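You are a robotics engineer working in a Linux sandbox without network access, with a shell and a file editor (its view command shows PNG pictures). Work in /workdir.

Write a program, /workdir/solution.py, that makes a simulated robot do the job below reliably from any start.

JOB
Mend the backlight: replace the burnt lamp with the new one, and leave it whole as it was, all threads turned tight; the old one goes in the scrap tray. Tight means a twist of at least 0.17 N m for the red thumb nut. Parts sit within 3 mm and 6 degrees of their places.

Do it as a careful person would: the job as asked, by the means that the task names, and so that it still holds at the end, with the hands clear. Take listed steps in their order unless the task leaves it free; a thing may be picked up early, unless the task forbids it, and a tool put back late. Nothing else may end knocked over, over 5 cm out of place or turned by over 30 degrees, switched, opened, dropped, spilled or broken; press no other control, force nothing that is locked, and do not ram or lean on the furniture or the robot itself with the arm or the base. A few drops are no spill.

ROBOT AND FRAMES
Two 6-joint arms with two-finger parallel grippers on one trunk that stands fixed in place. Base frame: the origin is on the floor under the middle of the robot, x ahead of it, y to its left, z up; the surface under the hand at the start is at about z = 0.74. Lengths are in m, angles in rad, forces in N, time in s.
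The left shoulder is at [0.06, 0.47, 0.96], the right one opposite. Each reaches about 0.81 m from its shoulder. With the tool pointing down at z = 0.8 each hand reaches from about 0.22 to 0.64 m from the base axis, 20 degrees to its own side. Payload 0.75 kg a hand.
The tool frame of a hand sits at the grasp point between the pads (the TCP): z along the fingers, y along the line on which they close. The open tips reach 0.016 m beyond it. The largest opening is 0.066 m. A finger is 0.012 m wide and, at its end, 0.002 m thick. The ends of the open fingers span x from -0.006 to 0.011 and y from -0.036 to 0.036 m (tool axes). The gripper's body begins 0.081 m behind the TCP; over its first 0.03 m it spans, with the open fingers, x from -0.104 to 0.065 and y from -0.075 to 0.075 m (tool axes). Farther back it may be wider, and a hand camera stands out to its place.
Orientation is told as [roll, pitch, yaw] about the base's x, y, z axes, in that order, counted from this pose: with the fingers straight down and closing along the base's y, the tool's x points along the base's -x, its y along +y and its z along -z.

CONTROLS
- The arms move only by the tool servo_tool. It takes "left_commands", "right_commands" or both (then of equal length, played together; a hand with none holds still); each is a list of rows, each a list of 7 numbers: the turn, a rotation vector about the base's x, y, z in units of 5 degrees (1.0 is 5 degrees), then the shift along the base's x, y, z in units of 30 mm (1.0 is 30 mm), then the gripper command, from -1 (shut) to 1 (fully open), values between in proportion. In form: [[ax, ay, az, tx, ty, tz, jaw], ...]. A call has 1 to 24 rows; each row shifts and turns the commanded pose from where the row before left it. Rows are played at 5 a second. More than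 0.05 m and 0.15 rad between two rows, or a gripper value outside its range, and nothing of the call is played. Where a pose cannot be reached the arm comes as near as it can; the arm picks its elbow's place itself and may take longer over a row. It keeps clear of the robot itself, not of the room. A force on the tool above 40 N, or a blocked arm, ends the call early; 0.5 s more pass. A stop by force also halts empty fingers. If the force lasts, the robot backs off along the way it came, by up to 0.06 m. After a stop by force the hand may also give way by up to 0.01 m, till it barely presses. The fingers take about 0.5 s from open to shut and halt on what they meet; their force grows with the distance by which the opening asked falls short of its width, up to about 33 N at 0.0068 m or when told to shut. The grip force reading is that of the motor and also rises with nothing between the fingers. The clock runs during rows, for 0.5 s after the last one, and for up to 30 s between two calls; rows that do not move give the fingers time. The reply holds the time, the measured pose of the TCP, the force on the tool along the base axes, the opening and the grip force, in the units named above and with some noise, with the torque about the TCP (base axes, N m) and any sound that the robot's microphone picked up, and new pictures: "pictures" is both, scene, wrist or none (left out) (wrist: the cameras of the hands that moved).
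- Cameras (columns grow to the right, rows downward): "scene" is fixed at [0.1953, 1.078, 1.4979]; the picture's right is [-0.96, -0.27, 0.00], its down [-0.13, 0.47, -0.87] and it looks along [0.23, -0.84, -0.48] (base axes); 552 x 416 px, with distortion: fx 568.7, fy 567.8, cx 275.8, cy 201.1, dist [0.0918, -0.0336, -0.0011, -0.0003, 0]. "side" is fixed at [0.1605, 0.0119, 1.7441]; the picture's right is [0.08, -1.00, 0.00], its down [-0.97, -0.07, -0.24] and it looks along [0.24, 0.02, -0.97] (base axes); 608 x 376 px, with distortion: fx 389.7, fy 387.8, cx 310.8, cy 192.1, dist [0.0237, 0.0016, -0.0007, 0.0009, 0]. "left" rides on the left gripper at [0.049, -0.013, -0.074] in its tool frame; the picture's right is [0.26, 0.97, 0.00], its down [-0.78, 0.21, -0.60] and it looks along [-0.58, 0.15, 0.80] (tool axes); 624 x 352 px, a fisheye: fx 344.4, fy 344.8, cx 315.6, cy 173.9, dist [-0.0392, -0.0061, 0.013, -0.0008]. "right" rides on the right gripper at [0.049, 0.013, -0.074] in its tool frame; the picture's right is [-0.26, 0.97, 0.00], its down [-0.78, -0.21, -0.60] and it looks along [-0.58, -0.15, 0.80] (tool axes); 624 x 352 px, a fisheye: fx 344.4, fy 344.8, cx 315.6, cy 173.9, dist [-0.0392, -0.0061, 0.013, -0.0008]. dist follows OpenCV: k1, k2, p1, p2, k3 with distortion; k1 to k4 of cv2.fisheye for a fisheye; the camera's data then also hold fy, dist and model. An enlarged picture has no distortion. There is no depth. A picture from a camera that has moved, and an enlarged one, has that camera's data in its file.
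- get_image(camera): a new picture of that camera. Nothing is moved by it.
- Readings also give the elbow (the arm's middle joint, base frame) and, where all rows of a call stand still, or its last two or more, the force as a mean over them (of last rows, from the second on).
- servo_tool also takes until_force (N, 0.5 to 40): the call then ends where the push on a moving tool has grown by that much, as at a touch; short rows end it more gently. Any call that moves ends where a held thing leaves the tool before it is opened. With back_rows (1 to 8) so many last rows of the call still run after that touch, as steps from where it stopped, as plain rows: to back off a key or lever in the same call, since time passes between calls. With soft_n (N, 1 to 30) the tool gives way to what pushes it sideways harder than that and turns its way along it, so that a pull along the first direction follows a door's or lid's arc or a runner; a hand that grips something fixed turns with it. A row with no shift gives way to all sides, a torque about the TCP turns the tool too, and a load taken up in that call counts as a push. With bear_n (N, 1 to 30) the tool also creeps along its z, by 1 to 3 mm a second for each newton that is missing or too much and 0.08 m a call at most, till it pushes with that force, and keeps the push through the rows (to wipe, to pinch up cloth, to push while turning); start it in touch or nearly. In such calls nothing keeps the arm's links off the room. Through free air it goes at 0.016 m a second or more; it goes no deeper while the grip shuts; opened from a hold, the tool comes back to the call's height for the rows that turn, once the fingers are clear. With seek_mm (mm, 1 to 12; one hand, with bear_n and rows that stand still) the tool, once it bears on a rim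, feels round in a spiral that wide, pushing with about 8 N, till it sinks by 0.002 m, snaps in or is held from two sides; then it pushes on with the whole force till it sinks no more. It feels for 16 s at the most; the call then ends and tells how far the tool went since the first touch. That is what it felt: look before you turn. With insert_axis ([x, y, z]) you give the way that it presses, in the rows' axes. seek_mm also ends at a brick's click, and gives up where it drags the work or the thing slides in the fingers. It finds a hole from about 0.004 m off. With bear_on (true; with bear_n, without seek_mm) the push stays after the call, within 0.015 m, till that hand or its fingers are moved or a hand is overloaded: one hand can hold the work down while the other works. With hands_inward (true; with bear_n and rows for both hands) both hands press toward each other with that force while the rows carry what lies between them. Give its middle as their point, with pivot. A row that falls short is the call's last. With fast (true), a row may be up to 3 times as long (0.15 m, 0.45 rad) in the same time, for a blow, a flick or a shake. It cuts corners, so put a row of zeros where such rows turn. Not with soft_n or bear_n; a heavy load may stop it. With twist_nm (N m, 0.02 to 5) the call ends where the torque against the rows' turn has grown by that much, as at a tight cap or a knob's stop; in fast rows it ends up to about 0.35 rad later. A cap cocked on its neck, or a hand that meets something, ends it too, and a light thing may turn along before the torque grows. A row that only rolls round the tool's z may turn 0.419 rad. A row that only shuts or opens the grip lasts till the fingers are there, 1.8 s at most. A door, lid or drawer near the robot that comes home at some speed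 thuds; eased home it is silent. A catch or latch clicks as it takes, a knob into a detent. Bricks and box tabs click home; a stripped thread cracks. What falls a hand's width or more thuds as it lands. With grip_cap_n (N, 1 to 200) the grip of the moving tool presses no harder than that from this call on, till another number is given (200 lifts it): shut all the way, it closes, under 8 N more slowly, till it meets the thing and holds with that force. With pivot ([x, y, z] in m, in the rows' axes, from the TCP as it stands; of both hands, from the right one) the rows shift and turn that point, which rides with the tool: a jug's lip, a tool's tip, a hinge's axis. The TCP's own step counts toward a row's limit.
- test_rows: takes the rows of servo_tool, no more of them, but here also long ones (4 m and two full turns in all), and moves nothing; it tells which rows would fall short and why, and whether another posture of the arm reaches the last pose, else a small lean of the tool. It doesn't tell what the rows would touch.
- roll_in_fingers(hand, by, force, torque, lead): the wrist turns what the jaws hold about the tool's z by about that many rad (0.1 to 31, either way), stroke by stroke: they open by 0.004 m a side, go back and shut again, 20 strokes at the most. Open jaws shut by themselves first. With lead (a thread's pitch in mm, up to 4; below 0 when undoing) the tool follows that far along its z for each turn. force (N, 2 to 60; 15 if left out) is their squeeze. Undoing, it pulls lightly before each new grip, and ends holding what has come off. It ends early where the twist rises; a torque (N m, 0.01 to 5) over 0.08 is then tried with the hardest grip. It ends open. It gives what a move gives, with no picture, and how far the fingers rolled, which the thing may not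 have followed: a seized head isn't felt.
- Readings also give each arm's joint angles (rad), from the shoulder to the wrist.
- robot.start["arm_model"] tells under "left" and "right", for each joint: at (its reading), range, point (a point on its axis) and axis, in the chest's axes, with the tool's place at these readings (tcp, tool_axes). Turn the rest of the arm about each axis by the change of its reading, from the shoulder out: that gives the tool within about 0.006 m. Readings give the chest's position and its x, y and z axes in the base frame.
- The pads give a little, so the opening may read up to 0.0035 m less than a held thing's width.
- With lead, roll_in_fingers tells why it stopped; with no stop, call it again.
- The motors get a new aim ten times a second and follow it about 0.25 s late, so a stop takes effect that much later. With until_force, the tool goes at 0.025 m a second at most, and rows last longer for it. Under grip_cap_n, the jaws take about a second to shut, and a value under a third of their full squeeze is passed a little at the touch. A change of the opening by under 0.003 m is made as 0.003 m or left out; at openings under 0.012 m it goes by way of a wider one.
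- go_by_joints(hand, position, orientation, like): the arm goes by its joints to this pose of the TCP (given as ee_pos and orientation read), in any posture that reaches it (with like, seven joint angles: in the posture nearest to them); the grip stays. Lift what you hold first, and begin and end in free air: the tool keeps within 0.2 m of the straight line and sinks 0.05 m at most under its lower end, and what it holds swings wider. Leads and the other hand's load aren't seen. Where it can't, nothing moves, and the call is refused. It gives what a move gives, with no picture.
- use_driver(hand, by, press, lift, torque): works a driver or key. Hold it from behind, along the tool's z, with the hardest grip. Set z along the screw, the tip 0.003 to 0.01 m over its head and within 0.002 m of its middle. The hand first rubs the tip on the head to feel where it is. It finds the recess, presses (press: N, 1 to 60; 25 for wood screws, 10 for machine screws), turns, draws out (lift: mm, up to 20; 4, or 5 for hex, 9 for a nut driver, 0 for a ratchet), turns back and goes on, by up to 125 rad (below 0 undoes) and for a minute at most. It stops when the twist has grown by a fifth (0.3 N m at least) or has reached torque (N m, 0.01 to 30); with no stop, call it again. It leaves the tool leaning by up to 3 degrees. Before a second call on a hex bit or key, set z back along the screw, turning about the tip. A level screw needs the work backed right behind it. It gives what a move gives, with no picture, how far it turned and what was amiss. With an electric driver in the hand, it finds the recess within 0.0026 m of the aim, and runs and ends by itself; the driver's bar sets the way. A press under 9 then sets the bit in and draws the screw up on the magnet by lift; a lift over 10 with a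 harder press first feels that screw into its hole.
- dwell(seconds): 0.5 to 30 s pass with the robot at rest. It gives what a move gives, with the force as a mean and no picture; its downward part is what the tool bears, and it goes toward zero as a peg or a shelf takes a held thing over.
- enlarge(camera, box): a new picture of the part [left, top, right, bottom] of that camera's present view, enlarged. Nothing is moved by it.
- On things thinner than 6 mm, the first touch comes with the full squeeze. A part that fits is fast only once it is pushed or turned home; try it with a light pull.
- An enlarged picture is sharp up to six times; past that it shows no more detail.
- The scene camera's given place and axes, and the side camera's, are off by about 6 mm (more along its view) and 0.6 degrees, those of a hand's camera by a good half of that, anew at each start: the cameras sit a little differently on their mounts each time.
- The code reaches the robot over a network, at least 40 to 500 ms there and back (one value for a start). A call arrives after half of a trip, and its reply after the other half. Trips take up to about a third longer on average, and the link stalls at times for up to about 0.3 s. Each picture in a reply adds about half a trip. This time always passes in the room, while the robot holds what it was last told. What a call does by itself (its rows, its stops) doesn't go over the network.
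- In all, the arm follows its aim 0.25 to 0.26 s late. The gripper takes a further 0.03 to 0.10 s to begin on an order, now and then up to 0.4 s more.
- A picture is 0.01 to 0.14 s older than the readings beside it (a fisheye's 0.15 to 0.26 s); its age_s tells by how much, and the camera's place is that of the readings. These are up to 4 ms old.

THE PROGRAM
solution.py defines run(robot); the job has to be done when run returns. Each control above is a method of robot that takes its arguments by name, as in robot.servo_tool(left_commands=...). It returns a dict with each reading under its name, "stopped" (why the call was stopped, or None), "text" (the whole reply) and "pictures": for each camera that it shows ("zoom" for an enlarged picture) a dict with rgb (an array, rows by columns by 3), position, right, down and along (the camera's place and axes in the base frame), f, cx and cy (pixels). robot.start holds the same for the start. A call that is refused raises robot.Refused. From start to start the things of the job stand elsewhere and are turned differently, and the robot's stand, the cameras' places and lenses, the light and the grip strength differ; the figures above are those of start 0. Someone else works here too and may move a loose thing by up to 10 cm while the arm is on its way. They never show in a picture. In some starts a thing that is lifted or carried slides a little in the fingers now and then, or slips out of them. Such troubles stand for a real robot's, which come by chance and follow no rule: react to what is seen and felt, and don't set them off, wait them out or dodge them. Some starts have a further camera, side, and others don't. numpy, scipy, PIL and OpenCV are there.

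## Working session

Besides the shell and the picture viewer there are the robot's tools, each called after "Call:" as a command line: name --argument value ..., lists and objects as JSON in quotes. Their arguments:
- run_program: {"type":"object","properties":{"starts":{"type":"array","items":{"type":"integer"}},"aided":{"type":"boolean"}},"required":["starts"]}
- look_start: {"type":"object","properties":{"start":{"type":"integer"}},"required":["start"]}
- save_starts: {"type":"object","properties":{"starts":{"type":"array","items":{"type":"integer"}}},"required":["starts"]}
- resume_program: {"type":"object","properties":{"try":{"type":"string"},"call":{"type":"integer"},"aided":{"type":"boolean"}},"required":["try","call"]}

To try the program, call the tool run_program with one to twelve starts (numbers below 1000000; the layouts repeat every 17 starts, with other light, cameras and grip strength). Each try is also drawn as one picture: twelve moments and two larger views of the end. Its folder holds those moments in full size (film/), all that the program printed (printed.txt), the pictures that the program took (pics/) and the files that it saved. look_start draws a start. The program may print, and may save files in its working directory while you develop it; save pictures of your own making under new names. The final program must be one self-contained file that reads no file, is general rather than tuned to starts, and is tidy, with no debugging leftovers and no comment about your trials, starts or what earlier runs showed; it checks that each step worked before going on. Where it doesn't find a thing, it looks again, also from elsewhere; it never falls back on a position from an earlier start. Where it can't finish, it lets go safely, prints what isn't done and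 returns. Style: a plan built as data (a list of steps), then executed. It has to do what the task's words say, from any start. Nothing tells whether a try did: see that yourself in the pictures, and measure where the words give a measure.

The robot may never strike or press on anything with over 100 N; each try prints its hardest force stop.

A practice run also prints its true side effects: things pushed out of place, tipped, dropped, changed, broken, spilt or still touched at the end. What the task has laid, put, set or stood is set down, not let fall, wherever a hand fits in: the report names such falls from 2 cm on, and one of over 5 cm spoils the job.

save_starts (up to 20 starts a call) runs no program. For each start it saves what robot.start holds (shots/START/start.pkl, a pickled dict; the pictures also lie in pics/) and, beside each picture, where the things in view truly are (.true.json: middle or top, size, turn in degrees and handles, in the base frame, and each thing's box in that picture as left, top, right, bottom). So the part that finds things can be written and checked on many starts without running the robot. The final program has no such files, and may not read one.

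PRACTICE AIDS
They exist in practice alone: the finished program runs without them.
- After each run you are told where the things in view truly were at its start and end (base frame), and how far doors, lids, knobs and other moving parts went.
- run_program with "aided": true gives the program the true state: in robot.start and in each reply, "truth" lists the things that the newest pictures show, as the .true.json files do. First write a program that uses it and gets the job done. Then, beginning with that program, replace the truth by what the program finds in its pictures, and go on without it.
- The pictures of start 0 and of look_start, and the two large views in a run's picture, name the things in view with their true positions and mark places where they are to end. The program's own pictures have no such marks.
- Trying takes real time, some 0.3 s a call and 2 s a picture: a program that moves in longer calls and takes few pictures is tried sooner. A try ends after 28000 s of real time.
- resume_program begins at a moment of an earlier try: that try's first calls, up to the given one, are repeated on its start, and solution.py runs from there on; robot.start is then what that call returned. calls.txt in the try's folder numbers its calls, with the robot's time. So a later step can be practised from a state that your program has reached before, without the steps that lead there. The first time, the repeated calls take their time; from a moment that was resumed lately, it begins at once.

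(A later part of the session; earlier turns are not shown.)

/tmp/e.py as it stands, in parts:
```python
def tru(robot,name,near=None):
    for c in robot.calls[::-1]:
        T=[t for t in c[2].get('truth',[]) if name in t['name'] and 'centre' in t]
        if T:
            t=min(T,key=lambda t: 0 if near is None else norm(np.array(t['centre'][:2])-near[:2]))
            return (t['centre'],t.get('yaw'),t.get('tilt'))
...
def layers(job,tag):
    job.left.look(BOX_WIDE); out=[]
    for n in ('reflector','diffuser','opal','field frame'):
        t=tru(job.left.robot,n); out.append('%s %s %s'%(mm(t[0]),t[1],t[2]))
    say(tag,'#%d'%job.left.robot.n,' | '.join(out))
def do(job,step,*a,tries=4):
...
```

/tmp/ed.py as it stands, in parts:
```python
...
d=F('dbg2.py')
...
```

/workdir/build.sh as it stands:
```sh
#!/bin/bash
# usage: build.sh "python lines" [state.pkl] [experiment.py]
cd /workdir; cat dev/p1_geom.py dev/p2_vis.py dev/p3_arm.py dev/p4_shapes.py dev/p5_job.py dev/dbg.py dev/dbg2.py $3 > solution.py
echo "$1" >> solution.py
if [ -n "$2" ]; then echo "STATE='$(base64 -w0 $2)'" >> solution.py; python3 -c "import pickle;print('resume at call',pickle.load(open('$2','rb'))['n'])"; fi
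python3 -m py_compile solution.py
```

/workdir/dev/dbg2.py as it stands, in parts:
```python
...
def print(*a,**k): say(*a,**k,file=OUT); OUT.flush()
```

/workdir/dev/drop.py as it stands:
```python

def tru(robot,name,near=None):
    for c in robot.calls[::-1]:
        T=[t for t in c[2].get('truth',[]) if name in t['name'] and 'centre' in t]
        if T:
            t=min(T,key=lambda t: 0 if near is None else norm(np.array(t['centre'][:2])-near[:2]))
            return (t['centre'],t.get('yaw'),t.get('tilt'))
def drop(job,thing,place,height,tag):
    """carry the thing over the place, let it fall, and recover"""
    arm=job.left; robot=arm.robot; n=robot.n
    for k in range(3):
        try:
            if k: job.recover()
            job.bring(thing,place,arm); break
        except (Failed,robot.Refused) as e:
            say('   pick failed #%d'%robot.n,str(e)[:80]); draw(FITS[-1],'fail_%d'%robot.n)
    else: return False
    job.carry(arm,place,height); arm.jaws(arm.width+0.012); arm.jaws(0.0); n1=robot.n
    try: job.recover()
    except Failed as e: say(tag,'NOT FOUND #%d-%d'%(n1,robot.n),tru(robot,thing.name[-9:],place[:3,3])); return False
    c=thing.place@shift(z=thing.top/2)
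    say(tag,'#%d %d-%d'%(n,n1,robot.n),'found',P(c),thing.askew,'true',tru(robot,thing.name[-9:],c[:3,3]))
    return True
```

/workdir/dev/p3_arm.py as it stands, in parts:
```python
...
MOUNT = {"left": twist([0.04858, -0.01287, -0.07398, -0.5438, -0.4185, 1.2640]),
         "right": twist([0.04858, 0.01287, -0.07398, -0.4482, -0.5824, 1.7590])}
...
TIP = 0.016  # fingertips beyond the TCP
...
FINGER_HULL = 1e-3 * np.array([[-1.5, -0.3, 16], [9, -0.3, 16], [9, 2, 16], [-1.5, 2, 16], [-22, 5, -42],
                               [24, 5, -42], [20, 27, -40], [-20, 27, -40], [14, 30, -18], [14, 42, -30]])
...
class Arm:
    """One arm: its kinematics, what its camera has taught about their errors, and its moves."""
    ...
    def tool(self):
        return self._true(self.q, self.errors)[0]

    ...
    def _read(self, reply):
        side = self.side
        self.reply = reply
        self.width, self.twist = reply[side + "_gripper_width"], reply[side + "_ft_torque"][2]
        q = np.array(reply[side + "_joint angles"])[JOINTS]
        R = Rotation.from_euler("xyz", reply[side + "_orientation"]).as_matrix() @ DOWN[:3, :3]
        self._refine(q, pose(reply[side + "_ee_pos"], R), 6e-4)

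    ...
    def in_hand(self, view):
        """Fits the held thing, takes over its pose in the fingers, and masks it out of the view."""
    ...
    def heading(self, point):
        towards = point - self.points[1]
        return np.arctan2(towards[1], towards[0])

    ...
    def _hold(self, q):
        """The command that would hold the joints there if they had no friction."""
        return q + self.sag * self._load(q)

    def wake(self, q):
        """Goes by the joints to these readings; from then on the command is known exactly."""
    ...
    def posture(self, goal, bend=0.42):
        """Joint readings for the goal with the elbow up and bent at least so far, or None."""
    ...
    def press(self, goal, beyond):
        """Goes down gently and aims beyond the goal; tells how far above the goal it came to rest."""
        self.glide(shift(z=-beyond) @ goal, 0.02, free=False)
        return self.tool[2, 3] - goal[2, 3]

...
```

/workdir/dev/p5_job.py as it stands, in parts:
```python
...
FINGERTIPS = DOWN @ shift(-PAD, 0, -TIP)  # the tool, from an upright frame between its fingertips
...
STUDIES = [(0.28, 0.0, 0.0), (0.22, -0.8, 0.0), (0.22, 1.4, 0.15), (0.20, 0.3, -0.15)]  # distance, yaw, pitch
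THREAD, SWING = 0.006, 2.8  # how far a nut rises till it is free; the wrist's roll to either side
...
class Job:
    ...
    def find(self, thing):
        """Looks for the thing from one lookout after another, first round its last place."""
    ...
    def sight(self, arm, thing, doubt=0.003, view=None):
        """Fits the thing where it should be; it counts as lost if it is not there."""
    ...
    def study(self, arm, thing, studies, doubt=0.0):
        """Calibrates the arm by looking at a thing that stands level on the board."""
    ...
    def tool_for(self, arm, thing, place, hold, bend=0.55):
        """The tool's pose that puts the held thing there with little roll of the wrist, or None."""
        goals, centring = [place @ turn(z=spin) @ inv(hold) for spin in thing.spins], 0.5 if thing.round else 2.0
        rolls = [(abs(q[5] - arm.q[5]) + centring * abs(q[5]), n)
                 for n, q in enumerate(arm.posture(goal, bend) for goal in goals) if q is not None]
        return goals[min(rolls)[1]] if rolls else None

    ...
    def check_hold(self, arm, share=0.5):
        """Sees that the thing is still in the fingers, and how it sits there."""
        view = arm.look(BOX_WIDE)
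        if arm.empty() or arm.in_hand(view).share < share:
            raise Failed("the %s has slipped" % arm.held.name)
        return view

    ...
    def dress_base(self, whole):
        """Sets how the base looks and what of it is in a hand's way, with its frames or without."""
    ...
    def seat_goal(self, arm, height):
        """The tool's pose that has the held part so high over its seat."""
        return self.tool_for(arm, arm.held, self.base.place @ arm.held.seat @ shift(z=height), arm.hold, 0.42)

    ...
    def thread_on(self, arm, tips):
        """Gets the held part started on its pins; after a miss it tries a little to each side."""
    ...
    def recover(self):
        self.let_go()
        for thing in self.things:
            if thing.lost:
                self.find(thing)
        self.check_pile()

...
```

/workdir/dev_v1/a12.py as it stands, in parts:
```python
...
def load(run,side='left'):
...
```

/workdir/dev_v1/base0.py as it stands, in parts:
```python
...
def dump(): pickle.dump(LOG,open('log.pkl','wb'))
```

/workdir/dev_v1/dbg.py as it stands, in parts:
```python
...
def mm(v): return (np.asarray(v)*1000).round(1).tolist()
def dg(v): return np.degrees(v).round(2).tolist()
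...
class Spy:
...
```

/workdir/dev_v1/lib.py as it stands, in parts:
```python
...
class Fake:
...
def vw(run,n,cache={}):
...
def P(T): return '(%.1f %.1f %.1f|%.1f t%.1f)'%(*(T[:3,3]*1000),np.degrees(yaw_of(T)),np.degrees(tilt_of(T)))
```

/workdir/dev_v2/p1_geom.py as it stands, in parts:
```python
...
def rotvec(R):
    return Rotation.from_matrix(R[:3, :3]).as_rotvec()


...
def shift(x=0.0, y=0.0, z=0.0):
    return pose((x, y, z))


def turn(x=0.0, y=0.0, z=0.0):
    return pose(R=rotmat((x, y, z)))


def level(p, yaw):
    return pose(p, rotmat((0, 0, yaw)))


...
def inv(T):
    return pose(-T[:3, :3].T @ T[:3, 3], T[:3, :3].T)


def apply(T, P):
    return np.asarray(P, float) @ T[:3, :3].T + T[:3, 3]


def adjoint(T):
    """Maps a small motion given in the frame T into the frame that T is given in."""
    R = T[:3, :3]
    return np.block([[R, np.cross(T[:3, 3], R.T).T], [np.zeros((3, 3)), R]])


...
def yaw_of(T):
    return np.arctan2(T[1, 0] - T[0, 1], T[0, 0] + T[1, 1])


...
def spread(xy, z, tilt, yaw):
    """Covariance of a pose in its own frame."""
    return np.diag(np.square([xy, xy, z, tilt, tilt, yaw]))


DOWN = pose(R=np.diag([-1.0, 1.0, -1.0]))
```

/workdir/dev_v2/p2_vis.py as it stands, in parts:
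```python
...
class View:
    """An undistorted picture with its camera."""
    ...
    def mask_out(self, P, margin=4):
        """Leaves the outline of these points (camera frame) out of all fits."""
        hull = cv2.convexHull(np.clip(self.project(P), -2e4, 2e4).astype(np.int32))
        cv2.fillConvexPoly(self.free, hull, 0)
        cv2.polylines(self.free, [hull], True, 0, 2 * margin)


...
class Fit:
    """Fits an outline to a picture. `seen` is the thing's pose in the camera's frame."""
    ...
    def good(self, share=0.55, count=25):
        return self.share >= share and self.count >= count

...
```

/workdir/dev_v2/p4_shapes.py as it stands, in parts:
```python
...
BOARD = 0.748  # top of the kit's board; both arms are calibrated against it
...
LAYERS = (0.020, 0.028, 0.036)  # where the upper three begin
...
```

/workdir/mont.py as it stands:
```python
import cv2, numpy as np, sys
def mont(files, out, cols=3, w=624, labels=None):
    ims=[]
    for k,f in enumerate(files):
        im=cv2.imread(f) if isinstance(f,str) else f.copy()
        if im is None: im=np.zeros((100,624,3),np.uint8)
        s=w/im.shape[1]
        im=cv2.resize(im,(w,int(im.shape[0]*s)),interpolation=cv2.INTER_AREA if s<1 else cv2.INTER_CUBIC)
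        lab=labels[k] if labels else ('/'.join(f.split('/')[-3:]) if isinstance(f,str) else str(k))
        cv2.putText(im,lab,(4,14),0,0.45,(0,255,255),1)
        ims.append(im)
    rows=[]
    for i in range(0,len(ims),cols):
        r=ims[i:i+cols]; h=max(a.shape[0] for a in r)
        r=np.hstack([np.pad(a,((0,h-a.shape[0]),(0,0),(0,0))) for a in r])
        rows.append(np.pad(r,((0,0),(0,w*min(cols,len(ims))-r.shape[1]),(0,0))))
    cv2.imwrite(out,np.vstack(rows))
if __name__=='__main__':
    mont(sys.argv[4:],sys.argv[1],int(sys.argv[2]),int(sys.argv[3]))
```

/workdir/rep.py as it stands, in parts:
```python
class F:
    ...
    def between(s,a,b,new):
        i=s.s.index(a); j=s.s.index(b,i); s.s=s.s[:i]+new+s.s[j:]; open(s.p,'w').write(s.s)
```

View /tmp/m.png

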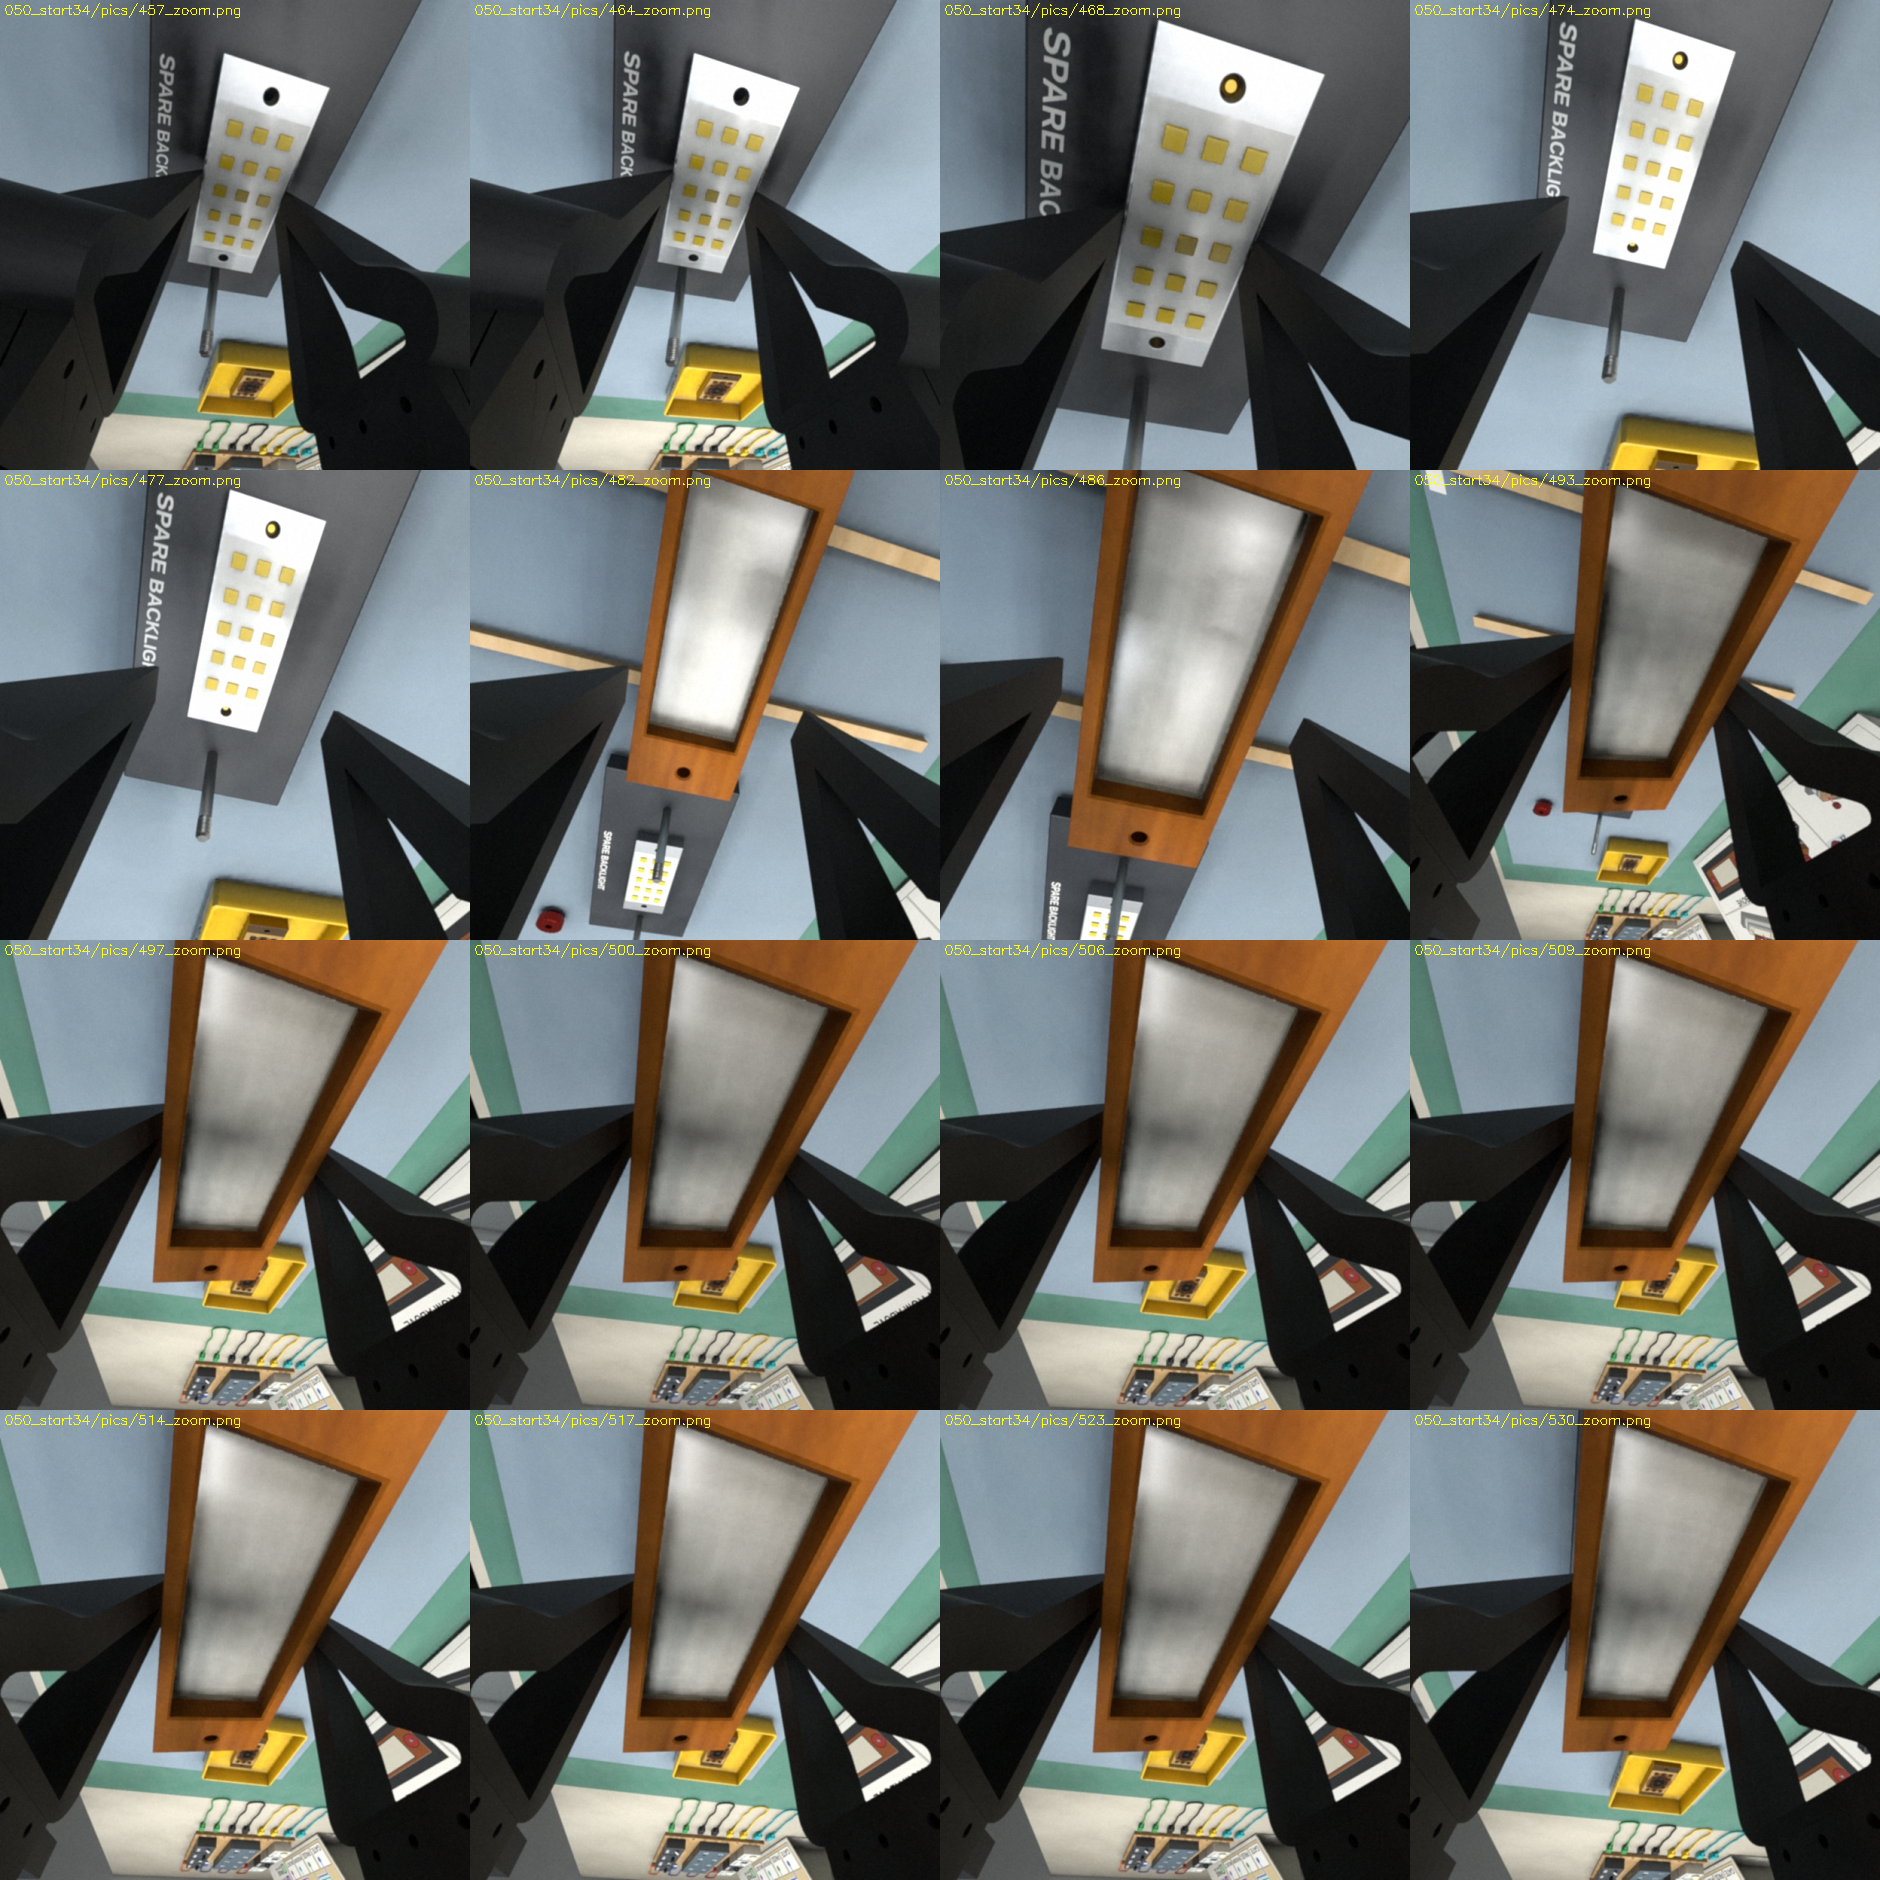

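```bash
cd /workdir; cat runs/050_start34/pics/493_zoom.json; echo; cat > /tmp/v.py <<'E'
import json,glob,os
exec(open('dev/lib.py').read())
def jv(f):
    j=json.load(open(f[:-4]+'.json')); j['rgb']=cv2.imread(f)[...,::-1]; return View(j)
r='runs/050_start34'
Z=sorted(glob.glob(r+'/pics/*zoom.png'),key=lambda x:int(os.path.basename(x).split('_')[0]))
seat=MOUNT['left']; hold=inv(shift(0,0,0.005)@FINGERTIPS)
for f in Z[-18:]:
    v=jv(f)
    for side in (-1,1): v.mask_out(apply(inv(seat),(FINGER_HULL+[0,0.055/2,0])*[1,side,1]))
    g=inv(seat)@hold; d=np.diag(np.square([0.004,0.004,0.004,0.03,0.06,0.03]))
    fit=Fit(v,pile_outline,g,adjoint(g)@d@adjoint(g).T)
    print(os.path.basename(f),P(v.camera@inv(seat)@DOWN),mm((seat@fit.seen)[:3,3]),dg(rotvec(inv(hold)@seat@fit.seen)),round(fit.share,2))
E
python3 /tmp/v.py; ls runs/050_start34/film
```

```text
{"position": [0.4206, 0.4162, 0.9322], "right": [0.9457, 0.3252, -0.0004], "down": [0.2532, -0.7356, 0.6283], "along": [0.2041, -0.5943, -0.7779], "f": 308.3, "cx": 319.2, "cy": 308.2, "age_s": 0.254}
486_zoom.png (440.3 367.1 833.0|-85.4 t2.5) [10.3, 1.7, 32.0] [0.07, 8.69, -0.65] 0.16
493_zoom.png (437.9 365.9 860.3|-85.9 t2.3) [6.0, -7.2, 38.7] [-9.51, 0.1, 0.2] 0.92
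497_zoom.png (438.0 164.0 862.2|-86.5 t2.5) [6.0, -7.0, 38.8] [-9.18, 0.0, 0.23] 0.86
500_zoom.png (438.4 165.1 862.4|-86.5 t2.6) [6.0, -7.0, 38.8] [-9.19, -0.01, 0.23] 0.88
506_zoom.png (438.2 164.7 850.6|-86.1 t2.8) [6.5, 3.2, 19.7] [0.45, 3.7, 2.54] 0.26
509_zoom.png (436.9 166.2 860.8|-86.7 t2.6) [4.4, 1.4, 19.6] [-0.44, 0.36, 0.29] 0.34
514_zoom.png (439.0 163.9 853.8|-86.6 t3.0) [4.5, 1.2, 19.4] [-0.68, 0.73, 0.22] 0.34
517_zoom.png (437.3 165.9 862.2|-86.3 t2.4) [4.4, 1.1, 20.1] [-0.84, 0.37, 0.31] 0.33
523_zoom.png (439.1 163.8 853.7|-86.3 t2.9) [4.1, 1.4, 19.7] [-0.32, 0.8, 0.3] 0.32
530_zoom.png (438.2 164.8 820.5|-86.2 t2.4) [6.1, -7.4, 38.7] [-9.38, 0.03, 0.2] 0.88
533_zoom.png (438.6 164.1 859.5|-86.1 t2.5) [8.2, -4.3, 33.9] [-5.71, 4.45, 0.07] 0.43
536_zoom.png (438.1 164.3 861.0|-86.7 t2.7) [8.3, -4.2, 34.1] [-5.55, 4.67, -0.01] 0.43
539_zoom.png (437.3 164.8 862.4|-86.3 t2.7) [8.3, -4.1, 33.8] [-5.48, 4.65, 0.04] 0.44
542_zoom.png (438.4 165.3 863.6|-86.6 t2.5) [8.2, -4.3, 33.9] [-5.67, 4.55, 0.04] 0.44
545_zoom.png (438.0 165.0 864.2|-86.4 t2.7) [8.3, -4.3, 34.0] [-5.74, 4.57, 0.02] 0.45
548_zoom.png (436.5 163.2 862.8|-86.3 t2.6) [8.2, -4.2, 34.0] [-5.48, 4.47, 0.06] 0.43
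552_zoom.png (437.7 164.7 863.2|-86.8 t2.6) [7.9, -4.7, 34.3] [-6.29, 3.94, 0.11] 0.43
555_zoom.png (438.1 165.0 863.5|-86.0 t2.6) [6.0, -7.4, 38.8] [-9.11, -0.1, 0.25] 0.87
00_0s.png
01_26s.png
02_64s.png
03_91s.png
04_129s.png
05_162s.png
06_227s.png
07_284s.png
08_393s.png
09_489s.png
10_641s.png
11_678s.png
```

```bash
cd /workdir; tail -45 runs/050_start37/calls.txt | awk '{printf "%s:%s ",$1,substr($4,1,3)}'; python3 mont.py /tmp/m.png 4 470 $(ls runs/050_start37/pics/*zoom.png | sort -t/ -k4 -n | tail -16); for f in $(ls runs/050_start37/pics/*zoom.json | sort -t/ -k4 -n | tail -16); do echo $(basename $f) $(cut -c1-150 $f); done
```

```text
375:ser 376:enl 377:ser 378:ser 379:ser 380:ser 381:ser 382:enl 383:ser 384:ser 385:ser 386:enl 387:ser 388:ser 389:ser 390:ser 391:ser 392:enl 393:ser 394:ser 395:ser 396:enl 397:ser 398:ser 399:ser 400:ser 401:ser 402:enl 403:ser 404:ser 405:ser 406:enl 407:ser 408:ser 409:ser 410:ser 411:ser 412:enl 413:ser 414:ser 415:ser 416:enl 417:ser 418:ser 419:ser 379_zoom.json {"position": [0.4026, 0.1958, 0.9215], "right": [0.9747, 0.2217, 0.0312], "down": [0.1667, -0.8115, 0.56], "along": [0.1495, -0.5405, -0.828], "f": 48
383_zoom.json {"position": [0.4034, 0.1954, 0.8805], "right": [0.9779, 0.2067, 0.0281], "down": [0.1559, -0.8134, 0.5605], "along": [0.1387, -0.5437, -0.8277], "f":
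389_zoom.json {"position": [0.4017, 0.1988, 0.8729], "right": [0.9788, 0.203, 0.0266], "down": [0.154, -0.8159, 0.5573], "along": [0.1349, -0.5414, -0.8299], "f": 3
394_zoom.json {"position": [0.2521, -0.0463, 0.856], "right": [-0.2529, 0.967, 0.0313], "down": [0.7573, 0.1776, 0.6285], "along": [0.6022, 0.1827, -0.7771], "f": 3
401_zoom.json {"position": [0.2529, -0.0465, 0.9039], "right": [-0.2572, 0.9663, 0.0114], "down": [0.7514, 0.1926, 0.6313], "along": [0.6078, 0.1709, -0.7755], "f":
407_zoom.json {"position": [0.2546, -0.0152, 0.9055], "right": [0.3029, 0.9522, 0.0382], "down": [0.7714, -0.2685, 0.577], "along": [0.5597, -0.1453, -0.8159], "f":
415_zoom.json {"position": [0.2005, -0.0036, 1.0418], "right": [0.3021, 0.9526, 0.0336], "down": [0.7774, -0.2667, 0.5696], "along": [0.5517, -0.146, -0.8212], "f":
420_zoom.json {"position": [0.303, -0.042, 0.9448], "right": [-0.6594, 0.7503, 0.0466], "down": [0.6131, 0.5009, 0.6109], "along": [0.435, 0.4314, -0.7903], "f": 30
426_zoom.json {"position": [0.2013, -0.0059, 1.0398], "right": [0.3025, 0.9526, 0.0336], "down": [0.7773, -0.2669, 0.5696], "along": [0.5516, -0.1462, -0.8212], "f"
430_zoom.json {"position": [0.3013, -0.0424, 0.9456], "right": [-0.6595, 0.7504, 0.0441], "down": [0.6121, 0.502, 0.6112], "along": [0.4366, 0.4299, -0.7904], "f":
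436_zoom.json {"position": [0.2014, -0.0035, 1.0406], "right": [0.3013, 0.9529, 0.0343], "down": [0.7791, -0.2667, 0.5675], "along": [0.5498, -0.1442, -0.8227], "f"
441_zoom.json {"position": [0.3012, -0.0423, 0.9454], "right": [-0.66, 0.7499, 0.0444], "down": [0.6111, 0.5016, 0.6122], "along": [0.4369, 0.4313, -0.7894], "f": 3
447_zoom.json {"position": [0.2025, -0.0052, 1.0393], "right": [0.2972, 0.9544, 0.028], "down": [0.779, -0.2593, 0.5709], "along": [0.5522, -0.1479, -0.8205], "f":
451_zoom.json {"position": [0.3014, -0.0412, 0.9436], "right": [-0.6568, 0.7528, 0.0438], "down": [0.6147, 0.5009, 0.6093], "along": [0.4368, 0.4272, -0.7916], "f":
457_zoom.json {"position": [0.2015, -0.003, 1.038], "right": [0.3036, 0.9523, 0.034], "down": [0.7784, -0.2684, 0.5675], "along": [0.5495, -0.1457, -0.8227], "f": 3
461_zoom.json {"position": [0.3017, -0.0408, 0.943], "right": [-0.6611, 0.749, 0.0443], "down": [0.611, 0.5031, 0.6112], "along": [0.4355, 0.4311, -0.7903], "f": 30
```

View /tmp/m.png

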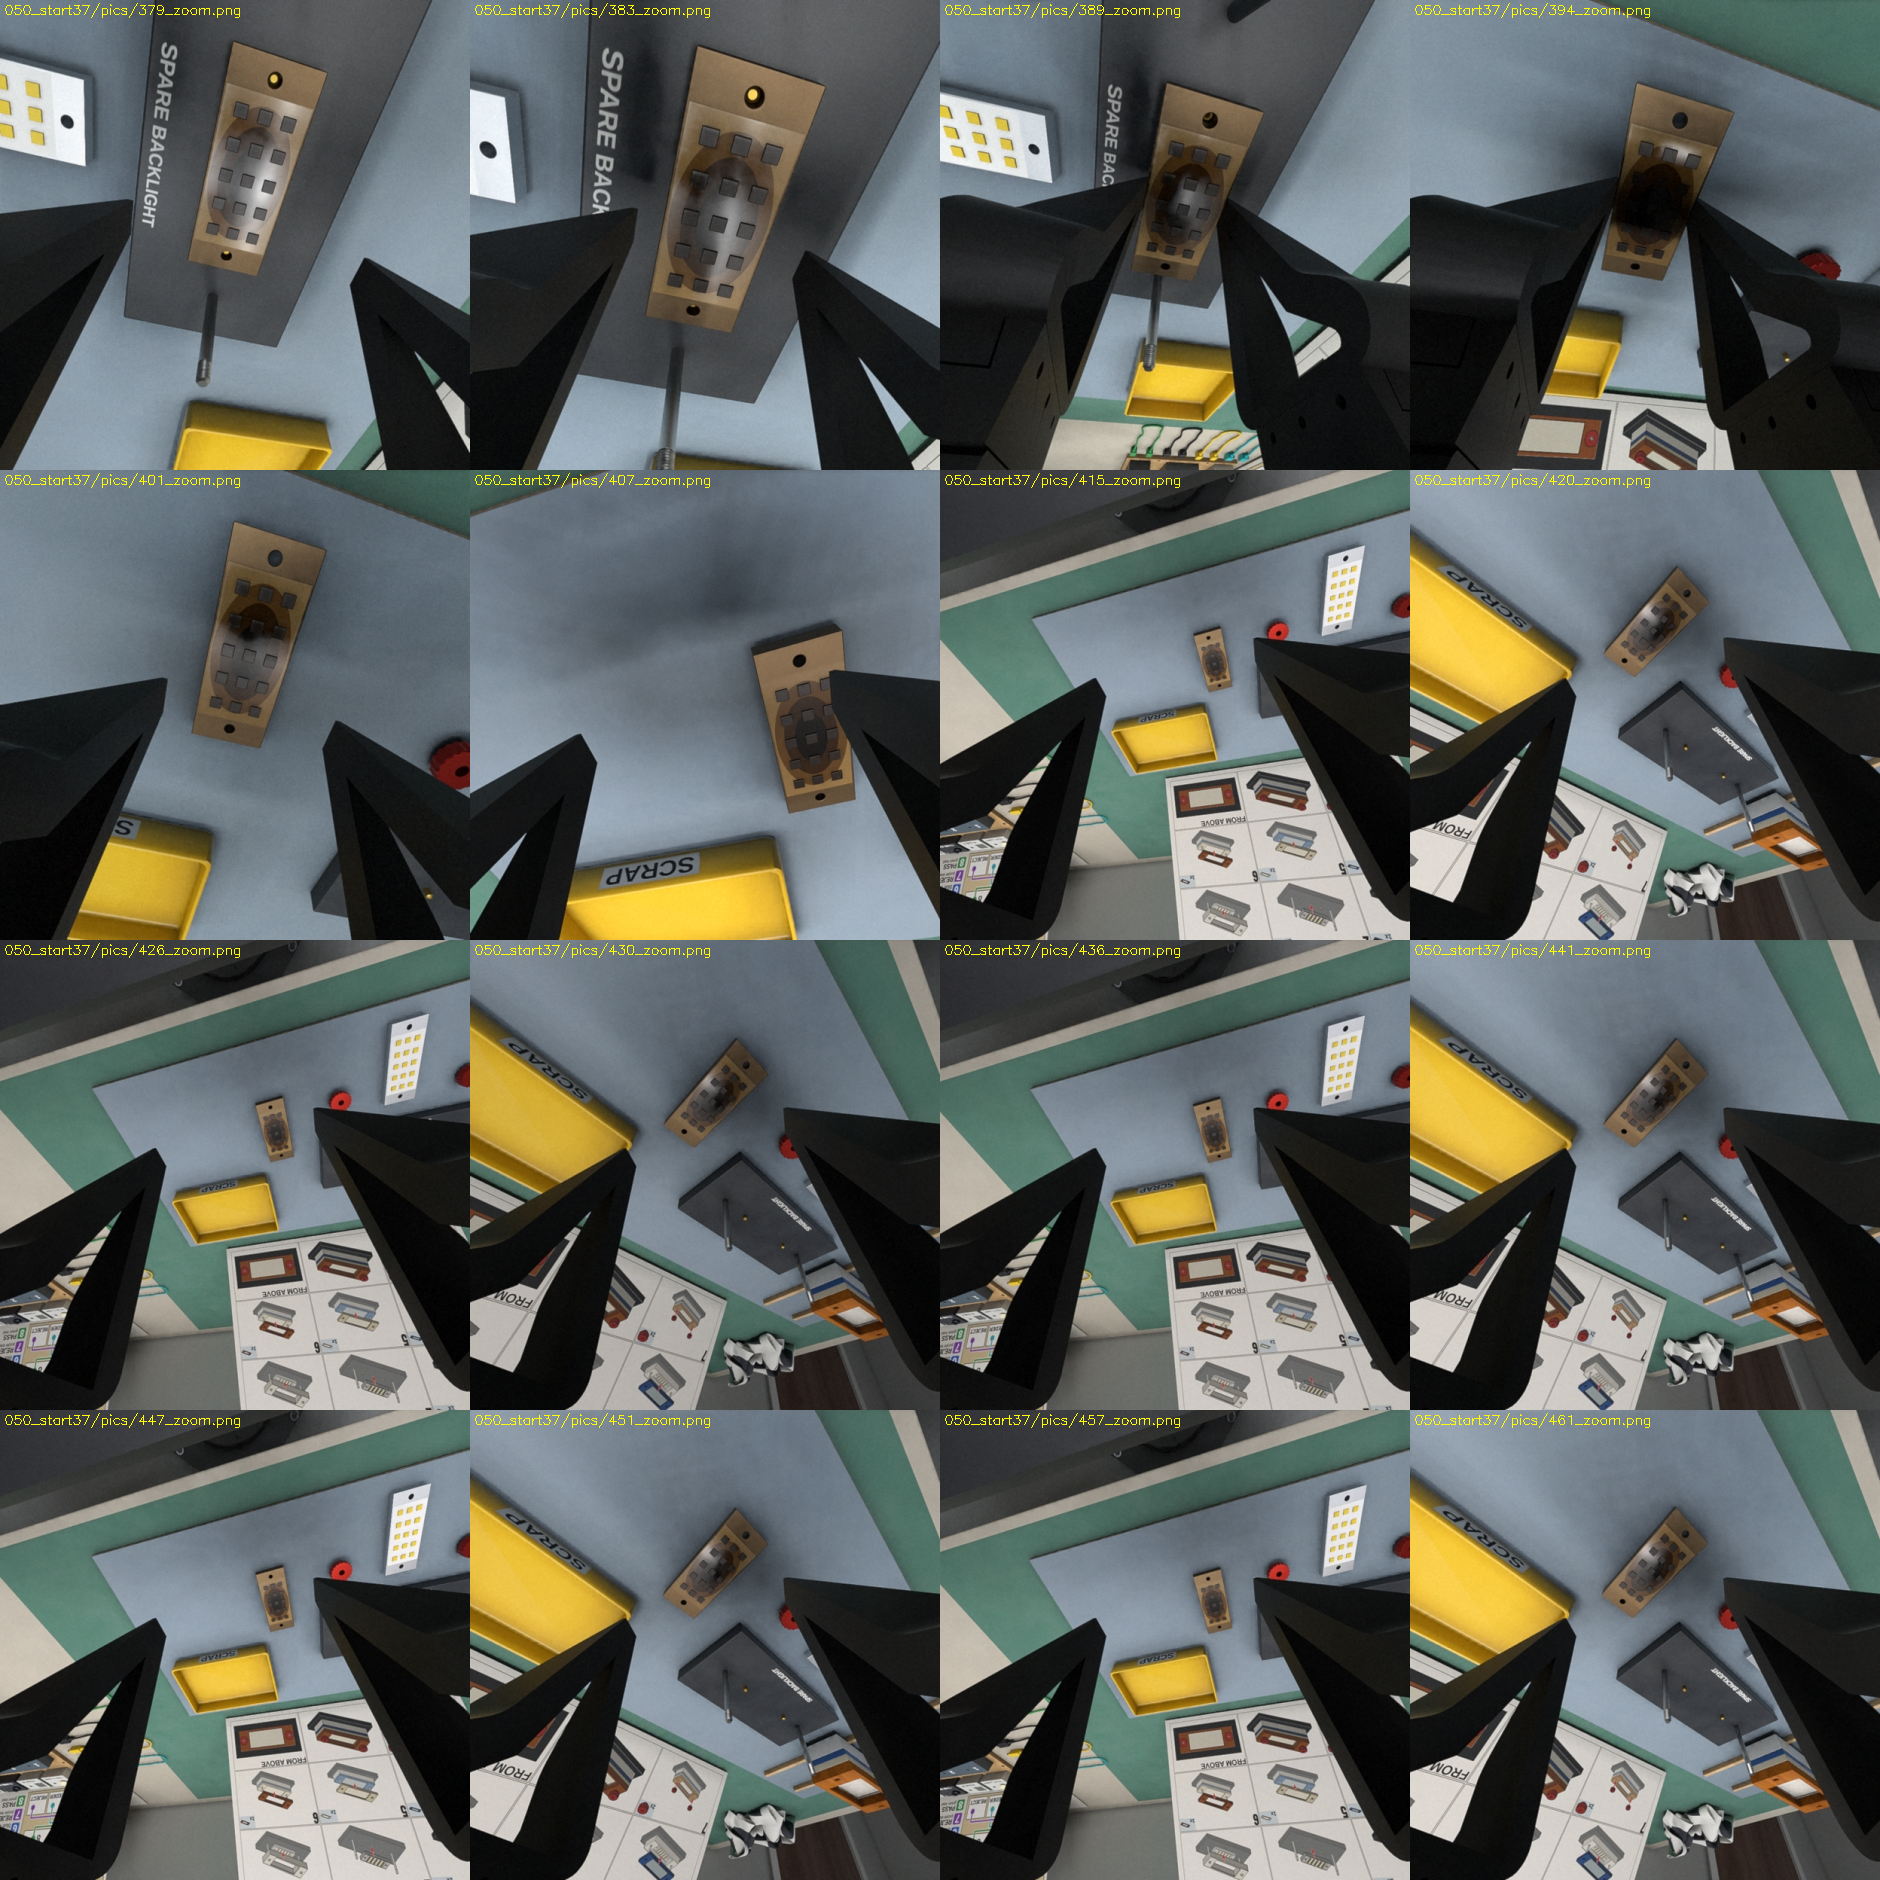

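```bash
cd /workdir; cat > /tmp/v.py <<'E'
exec(open('dev/lib.py').read())
st=pickle.load(open('shots/3/start.pkl','rb'))
for side in ('left','right'):
    a=Arm(Fake(st),side); print(side,a.axes.round(2).tolist(),a.limits.round(2).tolist(),a.home)
    p=np.array([0.349,0.004,0.8]); h=a.heading(p)
    for r in np.arange(-3,3.1,0.5):
        q=a.posture(level(p,h+r)@DOWN); print('  ',r,None if q is None else q.round(2))
E
python3 /tmp/v.py
```

```text
left [[0.0, 0.0, -1.0], [0.26, 0.97, 0.0], [0.26, 0.97, 0.0], [-0.96, 0.26, 0.07], [0.26, 0.97, -0.0], [0.02, -0.0, 1.0]] [[-3.05, 3.05], [-1.82, 1.22], [0.03, 3.11], [-3.05, 3.05], [-1.83, 2.2], [-3.05, 3.05]] [0.2597 0.1641 1.4797 0.001  1.5146 0.2573]
   -3.0 [ 1.02  0.87  1.06 -0.    1.2  -3.  ]
   -2.5 [ 1.02  0.87  1.06 -0.    1.2  -2.5 ]
   -2.0 [ 1.02  0.87  1.06 -0.    1.2  -2.  ]
   -1.5 [ 1.02  0.87  1.06 -0.    1.2  -1.5 ]
   -1.0 [ 1.02  0.87  1.06 -0.    1.21 -1.  ]
   -0.5 [ 1.02  0.87  1.06 -0.    1.21 -0.5 ]
   0.0 [ 1.02  0.87  1.06 -0.    1.21 -0.  ]
   0.5 [1.02 0.87 1.06 0.   1.21 0.5 ]
   1.0 [1.02 0.87 1.06 0.   1.21 1.  ]
   1.5 [1.02 0.87 1.06 0.   1.2  1.5 ]
   2.0 [1.02 0.87 1.06 0.   1.2  2.  ]
   2.5 [1.02 0.87 1.06 0.   1.2  2.5 ]
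   3.0 [1.02 0.87 1.06 0.   1.2  3.  ]
right [[0.0, 0.0, 1.0], [-0.81, 0.58, 0.0], [-0.81, 0.58, 0.0], [0.57, 0.81, 0.15], [-0.81, 0.58, 0.0], [-0.01, -0.01, -1.0]] [[-3.05, 3.05], [-1.82, 1.22], [0.03, 3.11], [-3.05, 3.05], [-1.83, 2.2], [-3.05, 3.05]] [0.9517 0.5119 0.9133 0.0003 1.734  0.9468]
   -3.0 None
   -2.5 None
   -2.0 None
   -1.5 [1.02 0.9  1.01 0.   1.23 1.5 ]
   -1.0 [1.02 0.9  1.01 0.   1.23 1.  ]
   -0.5 [1.02 0.9  1.01 0.   1.23 0.5 ]
   0.0 [ 1.02  0.9   1.01  0.    1.23 -0.  ]
   0.5 [ 1.02  0.9   1.01 -0.    1.23 -0.5 ]
   1.0 [ 1.02  0.9   1.01 -0.    1.23 -1.  ]
   1.5 [ 1.02  0.9   1.01 -0.    1.23 -1.5 ]
   2.0 None
   2.5 None
   3.0 None
```

```bash
cd /workdir; python3 - <<'E'
from rep import F
f=F('p3_arm.py')
f('0.6, 1.1, 0.0, 1.45, roll])','0.6, 1.1, 0.0, 1.45, roll * self.axes[5, 2]])')
f('''            if self.posture(goal, 0.7) is not None:
                return goal
''','''            q = self.posture(goal, 0.7)
            if q is not None and abs(q[5]) < SWING:
                return goal
''')
f('OPEN = 0.066\n','OPEN, SWING = 0.066, 2.8  # the fingers\' widest opening; the wrist\'s roll to either side\n')
f.between('        thing, fits = self.held, []','        fit = max(fits','''        thing, fits = self.held, []
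        snug = np.diag(np.square([0.003, 0.0006, 0.003, 0.01, 0.06, 0.01]))
        if thing.round:  # its picture does not tell its depth
            snug = spread(0.001, 1e-5, 1e-5, 1e-5)
        top = shift(z=thing.top)
        slid = adjoint(top) @ spread(0.002, 0.004, 0.06, 0.01) @ adjoint(top).T
        for hold, doubt in [(self.hold, snug)] + [(shift(z=sunk) @ self.hold @ top @ turn(x=roll) @ inv(top), slid)
                                                  for roll in (0, 0.14, -0.14) for sunk in thing.slides]:
            guess = inv(self.seat) @ hold
            fits.append(Fit(view, thing.outline, guess, adjoint(guess) @ doubt @ adjoint(guess).T, thing.rough))
            if fits[-1].good(0.75):
                break
''')
f('''    def relax(self):''','''    def land(self, goal):
        """Presses on the goal, and on past it for as long as nothing bears the load."""
        for deeper in np.arange(0, 0.045, 0.004):
            over = self.press(shift(z=-deeper) @ goal, 0.004)
            if over > -0.0025:
                break
        return over

    def relax(self):''')
s=F('p4_shapes.py')
s('LAYERS = (0.020, 0.028, 0.036)  # where the upper three begin','LAYERS = (0.0, 0.020, 0.028, 0.036)  # where each of them begins')
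s('''        self.blocks = [(shift(), half, top)]''','''        self.slides = ()  # how deep it may sink in the fingers and still be held
        self.blocks = [(shift(), half, top)]''')
g=F('p5_job.py')
g('THREAD, SWING = 0.006, 2.8  # how far a nut rises till it is free; the wrist\'s roll to either side','THREAD = 0.006  # how far a nut rises till it is free')
g('''        self.burnt.share = 0.55
''','''        self.pile.slides, self.burnt.share = (0.0, 0.01, 0.02, 0.03, 0.04), 0.55
''')
g('''        self.check_hold(arm)
        if arm.hold[2, 3] > before''','''        self.check_hold(arm, thing.share if thing is self.pile else 0.5)
        if arm.hold[2, 3] > before''')
g("if arm.press(self.tool_for(arm, thing, place, arm.hold, 0.42), 0.004) > 0.009 and","if arm.land(self.tool_for(arm, thing, place, arm.hold, 0.42)) > 0.009 and")
g('''            view = self.check_hold(arm)
            if thing is not self.pile:
                self.sight(arm, self.base, 0.002, view)
''','''            if thing is self.pile:
                self.check_hold(arm, 0.0)
            else:
                self.sight(arm, self.base, 0.002, self.check_hold(arm))
''')
g('''        self.thread_on(arm, tips)
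        for layer in LAYERS:
            arm.press(self.seat_goal(arm, tips - layer - 0.007), 0.0)
            self.check_hold(arm)
''','''        lowest = max(np.searchsorted(LAYERS, arm.hold[2, 3] - TIP) - 1, 0)
        self.thread_on(arm, tips - LAYERS[lowest])
        for layer in LAYERS[lowest + 1:]:
            arm.press(self.seat_goal(arm, tips - layer - 0.007), 0.0)
            self.check_hold(arm, 0.0)
''')
d=F('dbg2.py'); d("'blocks','share')","'blocks','share','slides')")
E
cat > /tmp/v.py <<'E'
import json,glob,os,time
exec(open('dev/lib.py').read())
def jv(f):
    j=json.load(open(f[:-4]+'.json')); j['rgb']=cv2.imread(f)[...,::-1]; return View(j)
st=pickle.load(open('shots/3/start.pkl','rb')); job=Job(Fake(st)); a=job.left
def test(v,tag):
    a.held=job.pile; a.hold=inv(shift(0,0,0.005)@FINGERTIPS); t=time.time()
    fit=a.in_hand(v); print(tag,mm(a.hold[:3,3]),dg(rotvec(a.hold@shift(0,0,0.005)@FINGERTIPS)),round(fit.share,2),round(time.time()-t,1))
for r,a0,b0 in (('runs/050_start34',-17,None),):
    Z=sorted(glob.glob(r+'/pics/*zoom.png'),key=lambda x:int(os.path.basename(x).split('_')[0]))
    for f in Z[a0:b0]:
        v=jv(f)
        for side in (-1,1): v.mask_out(apply(inv(a.seat),(FINGER_HULL+[0,0.055/2,0])*[1,side,1]))
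        test(v,os.path.basename(f))
for n in (502,506,509): test(vw('runs/045_start28',n),n)
E
python3 /tmp/v.py
```

```text
493_zoom.png [6.1, -7.5, 38.4] [10.01, 0.19, -0.21] 0.93 0.1
497_zoom.png [5.2, -7.1, 38.8] [9.36, 0.21, -0.23] 0.93 0.2
500_zoom.png [6.1, -7.3, 38.6] [9.73, 0.16, -0.24] 0.86 0.2
506_zoom.png [5.2, -7.1, 38.8] [9.37, 0.23, -0.24] 0.91 0.2
509_zoom.png [5.2, -7.0, 38.9] [9.28, 0.18, -0.24] 0.95 0.2
514_zoom.png [5.2, -7.1, 38.8] [9.38, 0.21, -0.24] 0.92 0.2
517_zoom.png [5.2, -7.0, 38.9] [9.28, 0.18, -0.25] 0.95 0.2
523_zoom.png [5.2, -7.1, 38.8] [9.37, 0.2, -0.24] 0.93 0.2
530_zoom.png [6.2, -7.8, 38.4] [9.96, 0.2, -0.26] 0.89 0.1
533_zoom.png [5.2, -7.4, 38.8] [9.17, 0.1, -0.25] 0.93 0.2
536_zoom.png [5.2, -7.4, 38.8] [9.16, 0.1, -0.26] 0.94 0.2
539_zoom.png [5.2, -7.4, 38.8] [9.16, 0.1, -0.25] 0.95 0.2
542_zoom.png [5.2, -7.4, 38.8] [9.18, 0.1, -0.26] 0.92 0.2
545_zoom.png [5.2, -7.4, 38.8] [9.16, 0.09, -0.26] 0.94 0.2
548_zoom.png [5.2, -7.4, 38.8] [9.2, 0.1, -0.26] 0.95 0.2
552_zoom.png [6.0, -7.7, 38.6] [9.55, 0.05, -0.27] 0.87 0.1
555_zoom.png [5.2, -7.4, 38.8] [9.19, 0.09, -0.26] 0.96 0.2
502 [1.3, 2.1, 49.1] [-2.45, 0.16, 0.13] 0.96 0.2
506 [1.6, 2.0, 49.1] [-2.34, 0.64, 0.17] 0.99 0.2
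509 [1.6, 2.0, 49.1] [-2.33, 0.68, 0.17] 0.99 0.2
```

Call:
save_starts --starts '[34]'

```text
shots/34: start.pkl, pics/000_scene.true.json, pics/000_right.true.json, pics/000_left.true.json, pics/000_side.true.json
```

```bash
cd /workdir; python3 - <<'E'
import pickle,base64
st=pickle.load(open('shots/34/start.pkl','rb'))
st={k:v for k,v in st.items() if k not in ('pictures','truth','text')}
open('dev/e27.py','w').write('''
START=pickle.loads(base64.b64decode(%r))
def run(robot):
    robot=Spy(robot,444); now=robot.start; robot.start=dict(START); job=Job(robot); arm=job.left
    try:
        arm._read(now); job.right._read(now); arm.opening=0.0; arm.command=arm._hold(arm.q); job.active=arm
        arm.held,arm.hold=job.pile,inv(shift(z=0.005)@FINGERTIPS); job.dress_base(False)
        job.burnt.mounted=job.near_nut.mounted=job.far_nut.mounted=False; job.new.mounted=True
        arm.wake(arm.q); job.check_hold(arm,0.7); layers(job,'wedged')
        c=np.array(tru(robot,'field frame')[0]); arm.errors[6:9]=c-apply(arm.tool@arm.hold,(0,0,0.042))
        yaw=yaw_of(arm.tool@arm.hold); job.pile.place=job.shelf=level(np.r_[c[:2],0.756],yaw)
        job.base.place=level((0.439,0.17,BOARD),yaw); job.rails.place=level((0.44,0.37,BOARD),yaw+np.pi/2)
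        job.recover(); layers(job,'put back')
        job.study(arm,job.base,STUDIES,0.01); job.find(job.pile)
        do(job,Job.refit_pile); layers(job,'refit')
    finally: dump(); robot.dump()
'''%base64.b64encode(pickle.dumps(st)).decode())
E
cat dev/drop.py dev/pilex.py dev/e27.py > /tmp/e.py; ./build.sh "VERBOSE=2" "" /tmp/e.py
```

```text
(no output)
```

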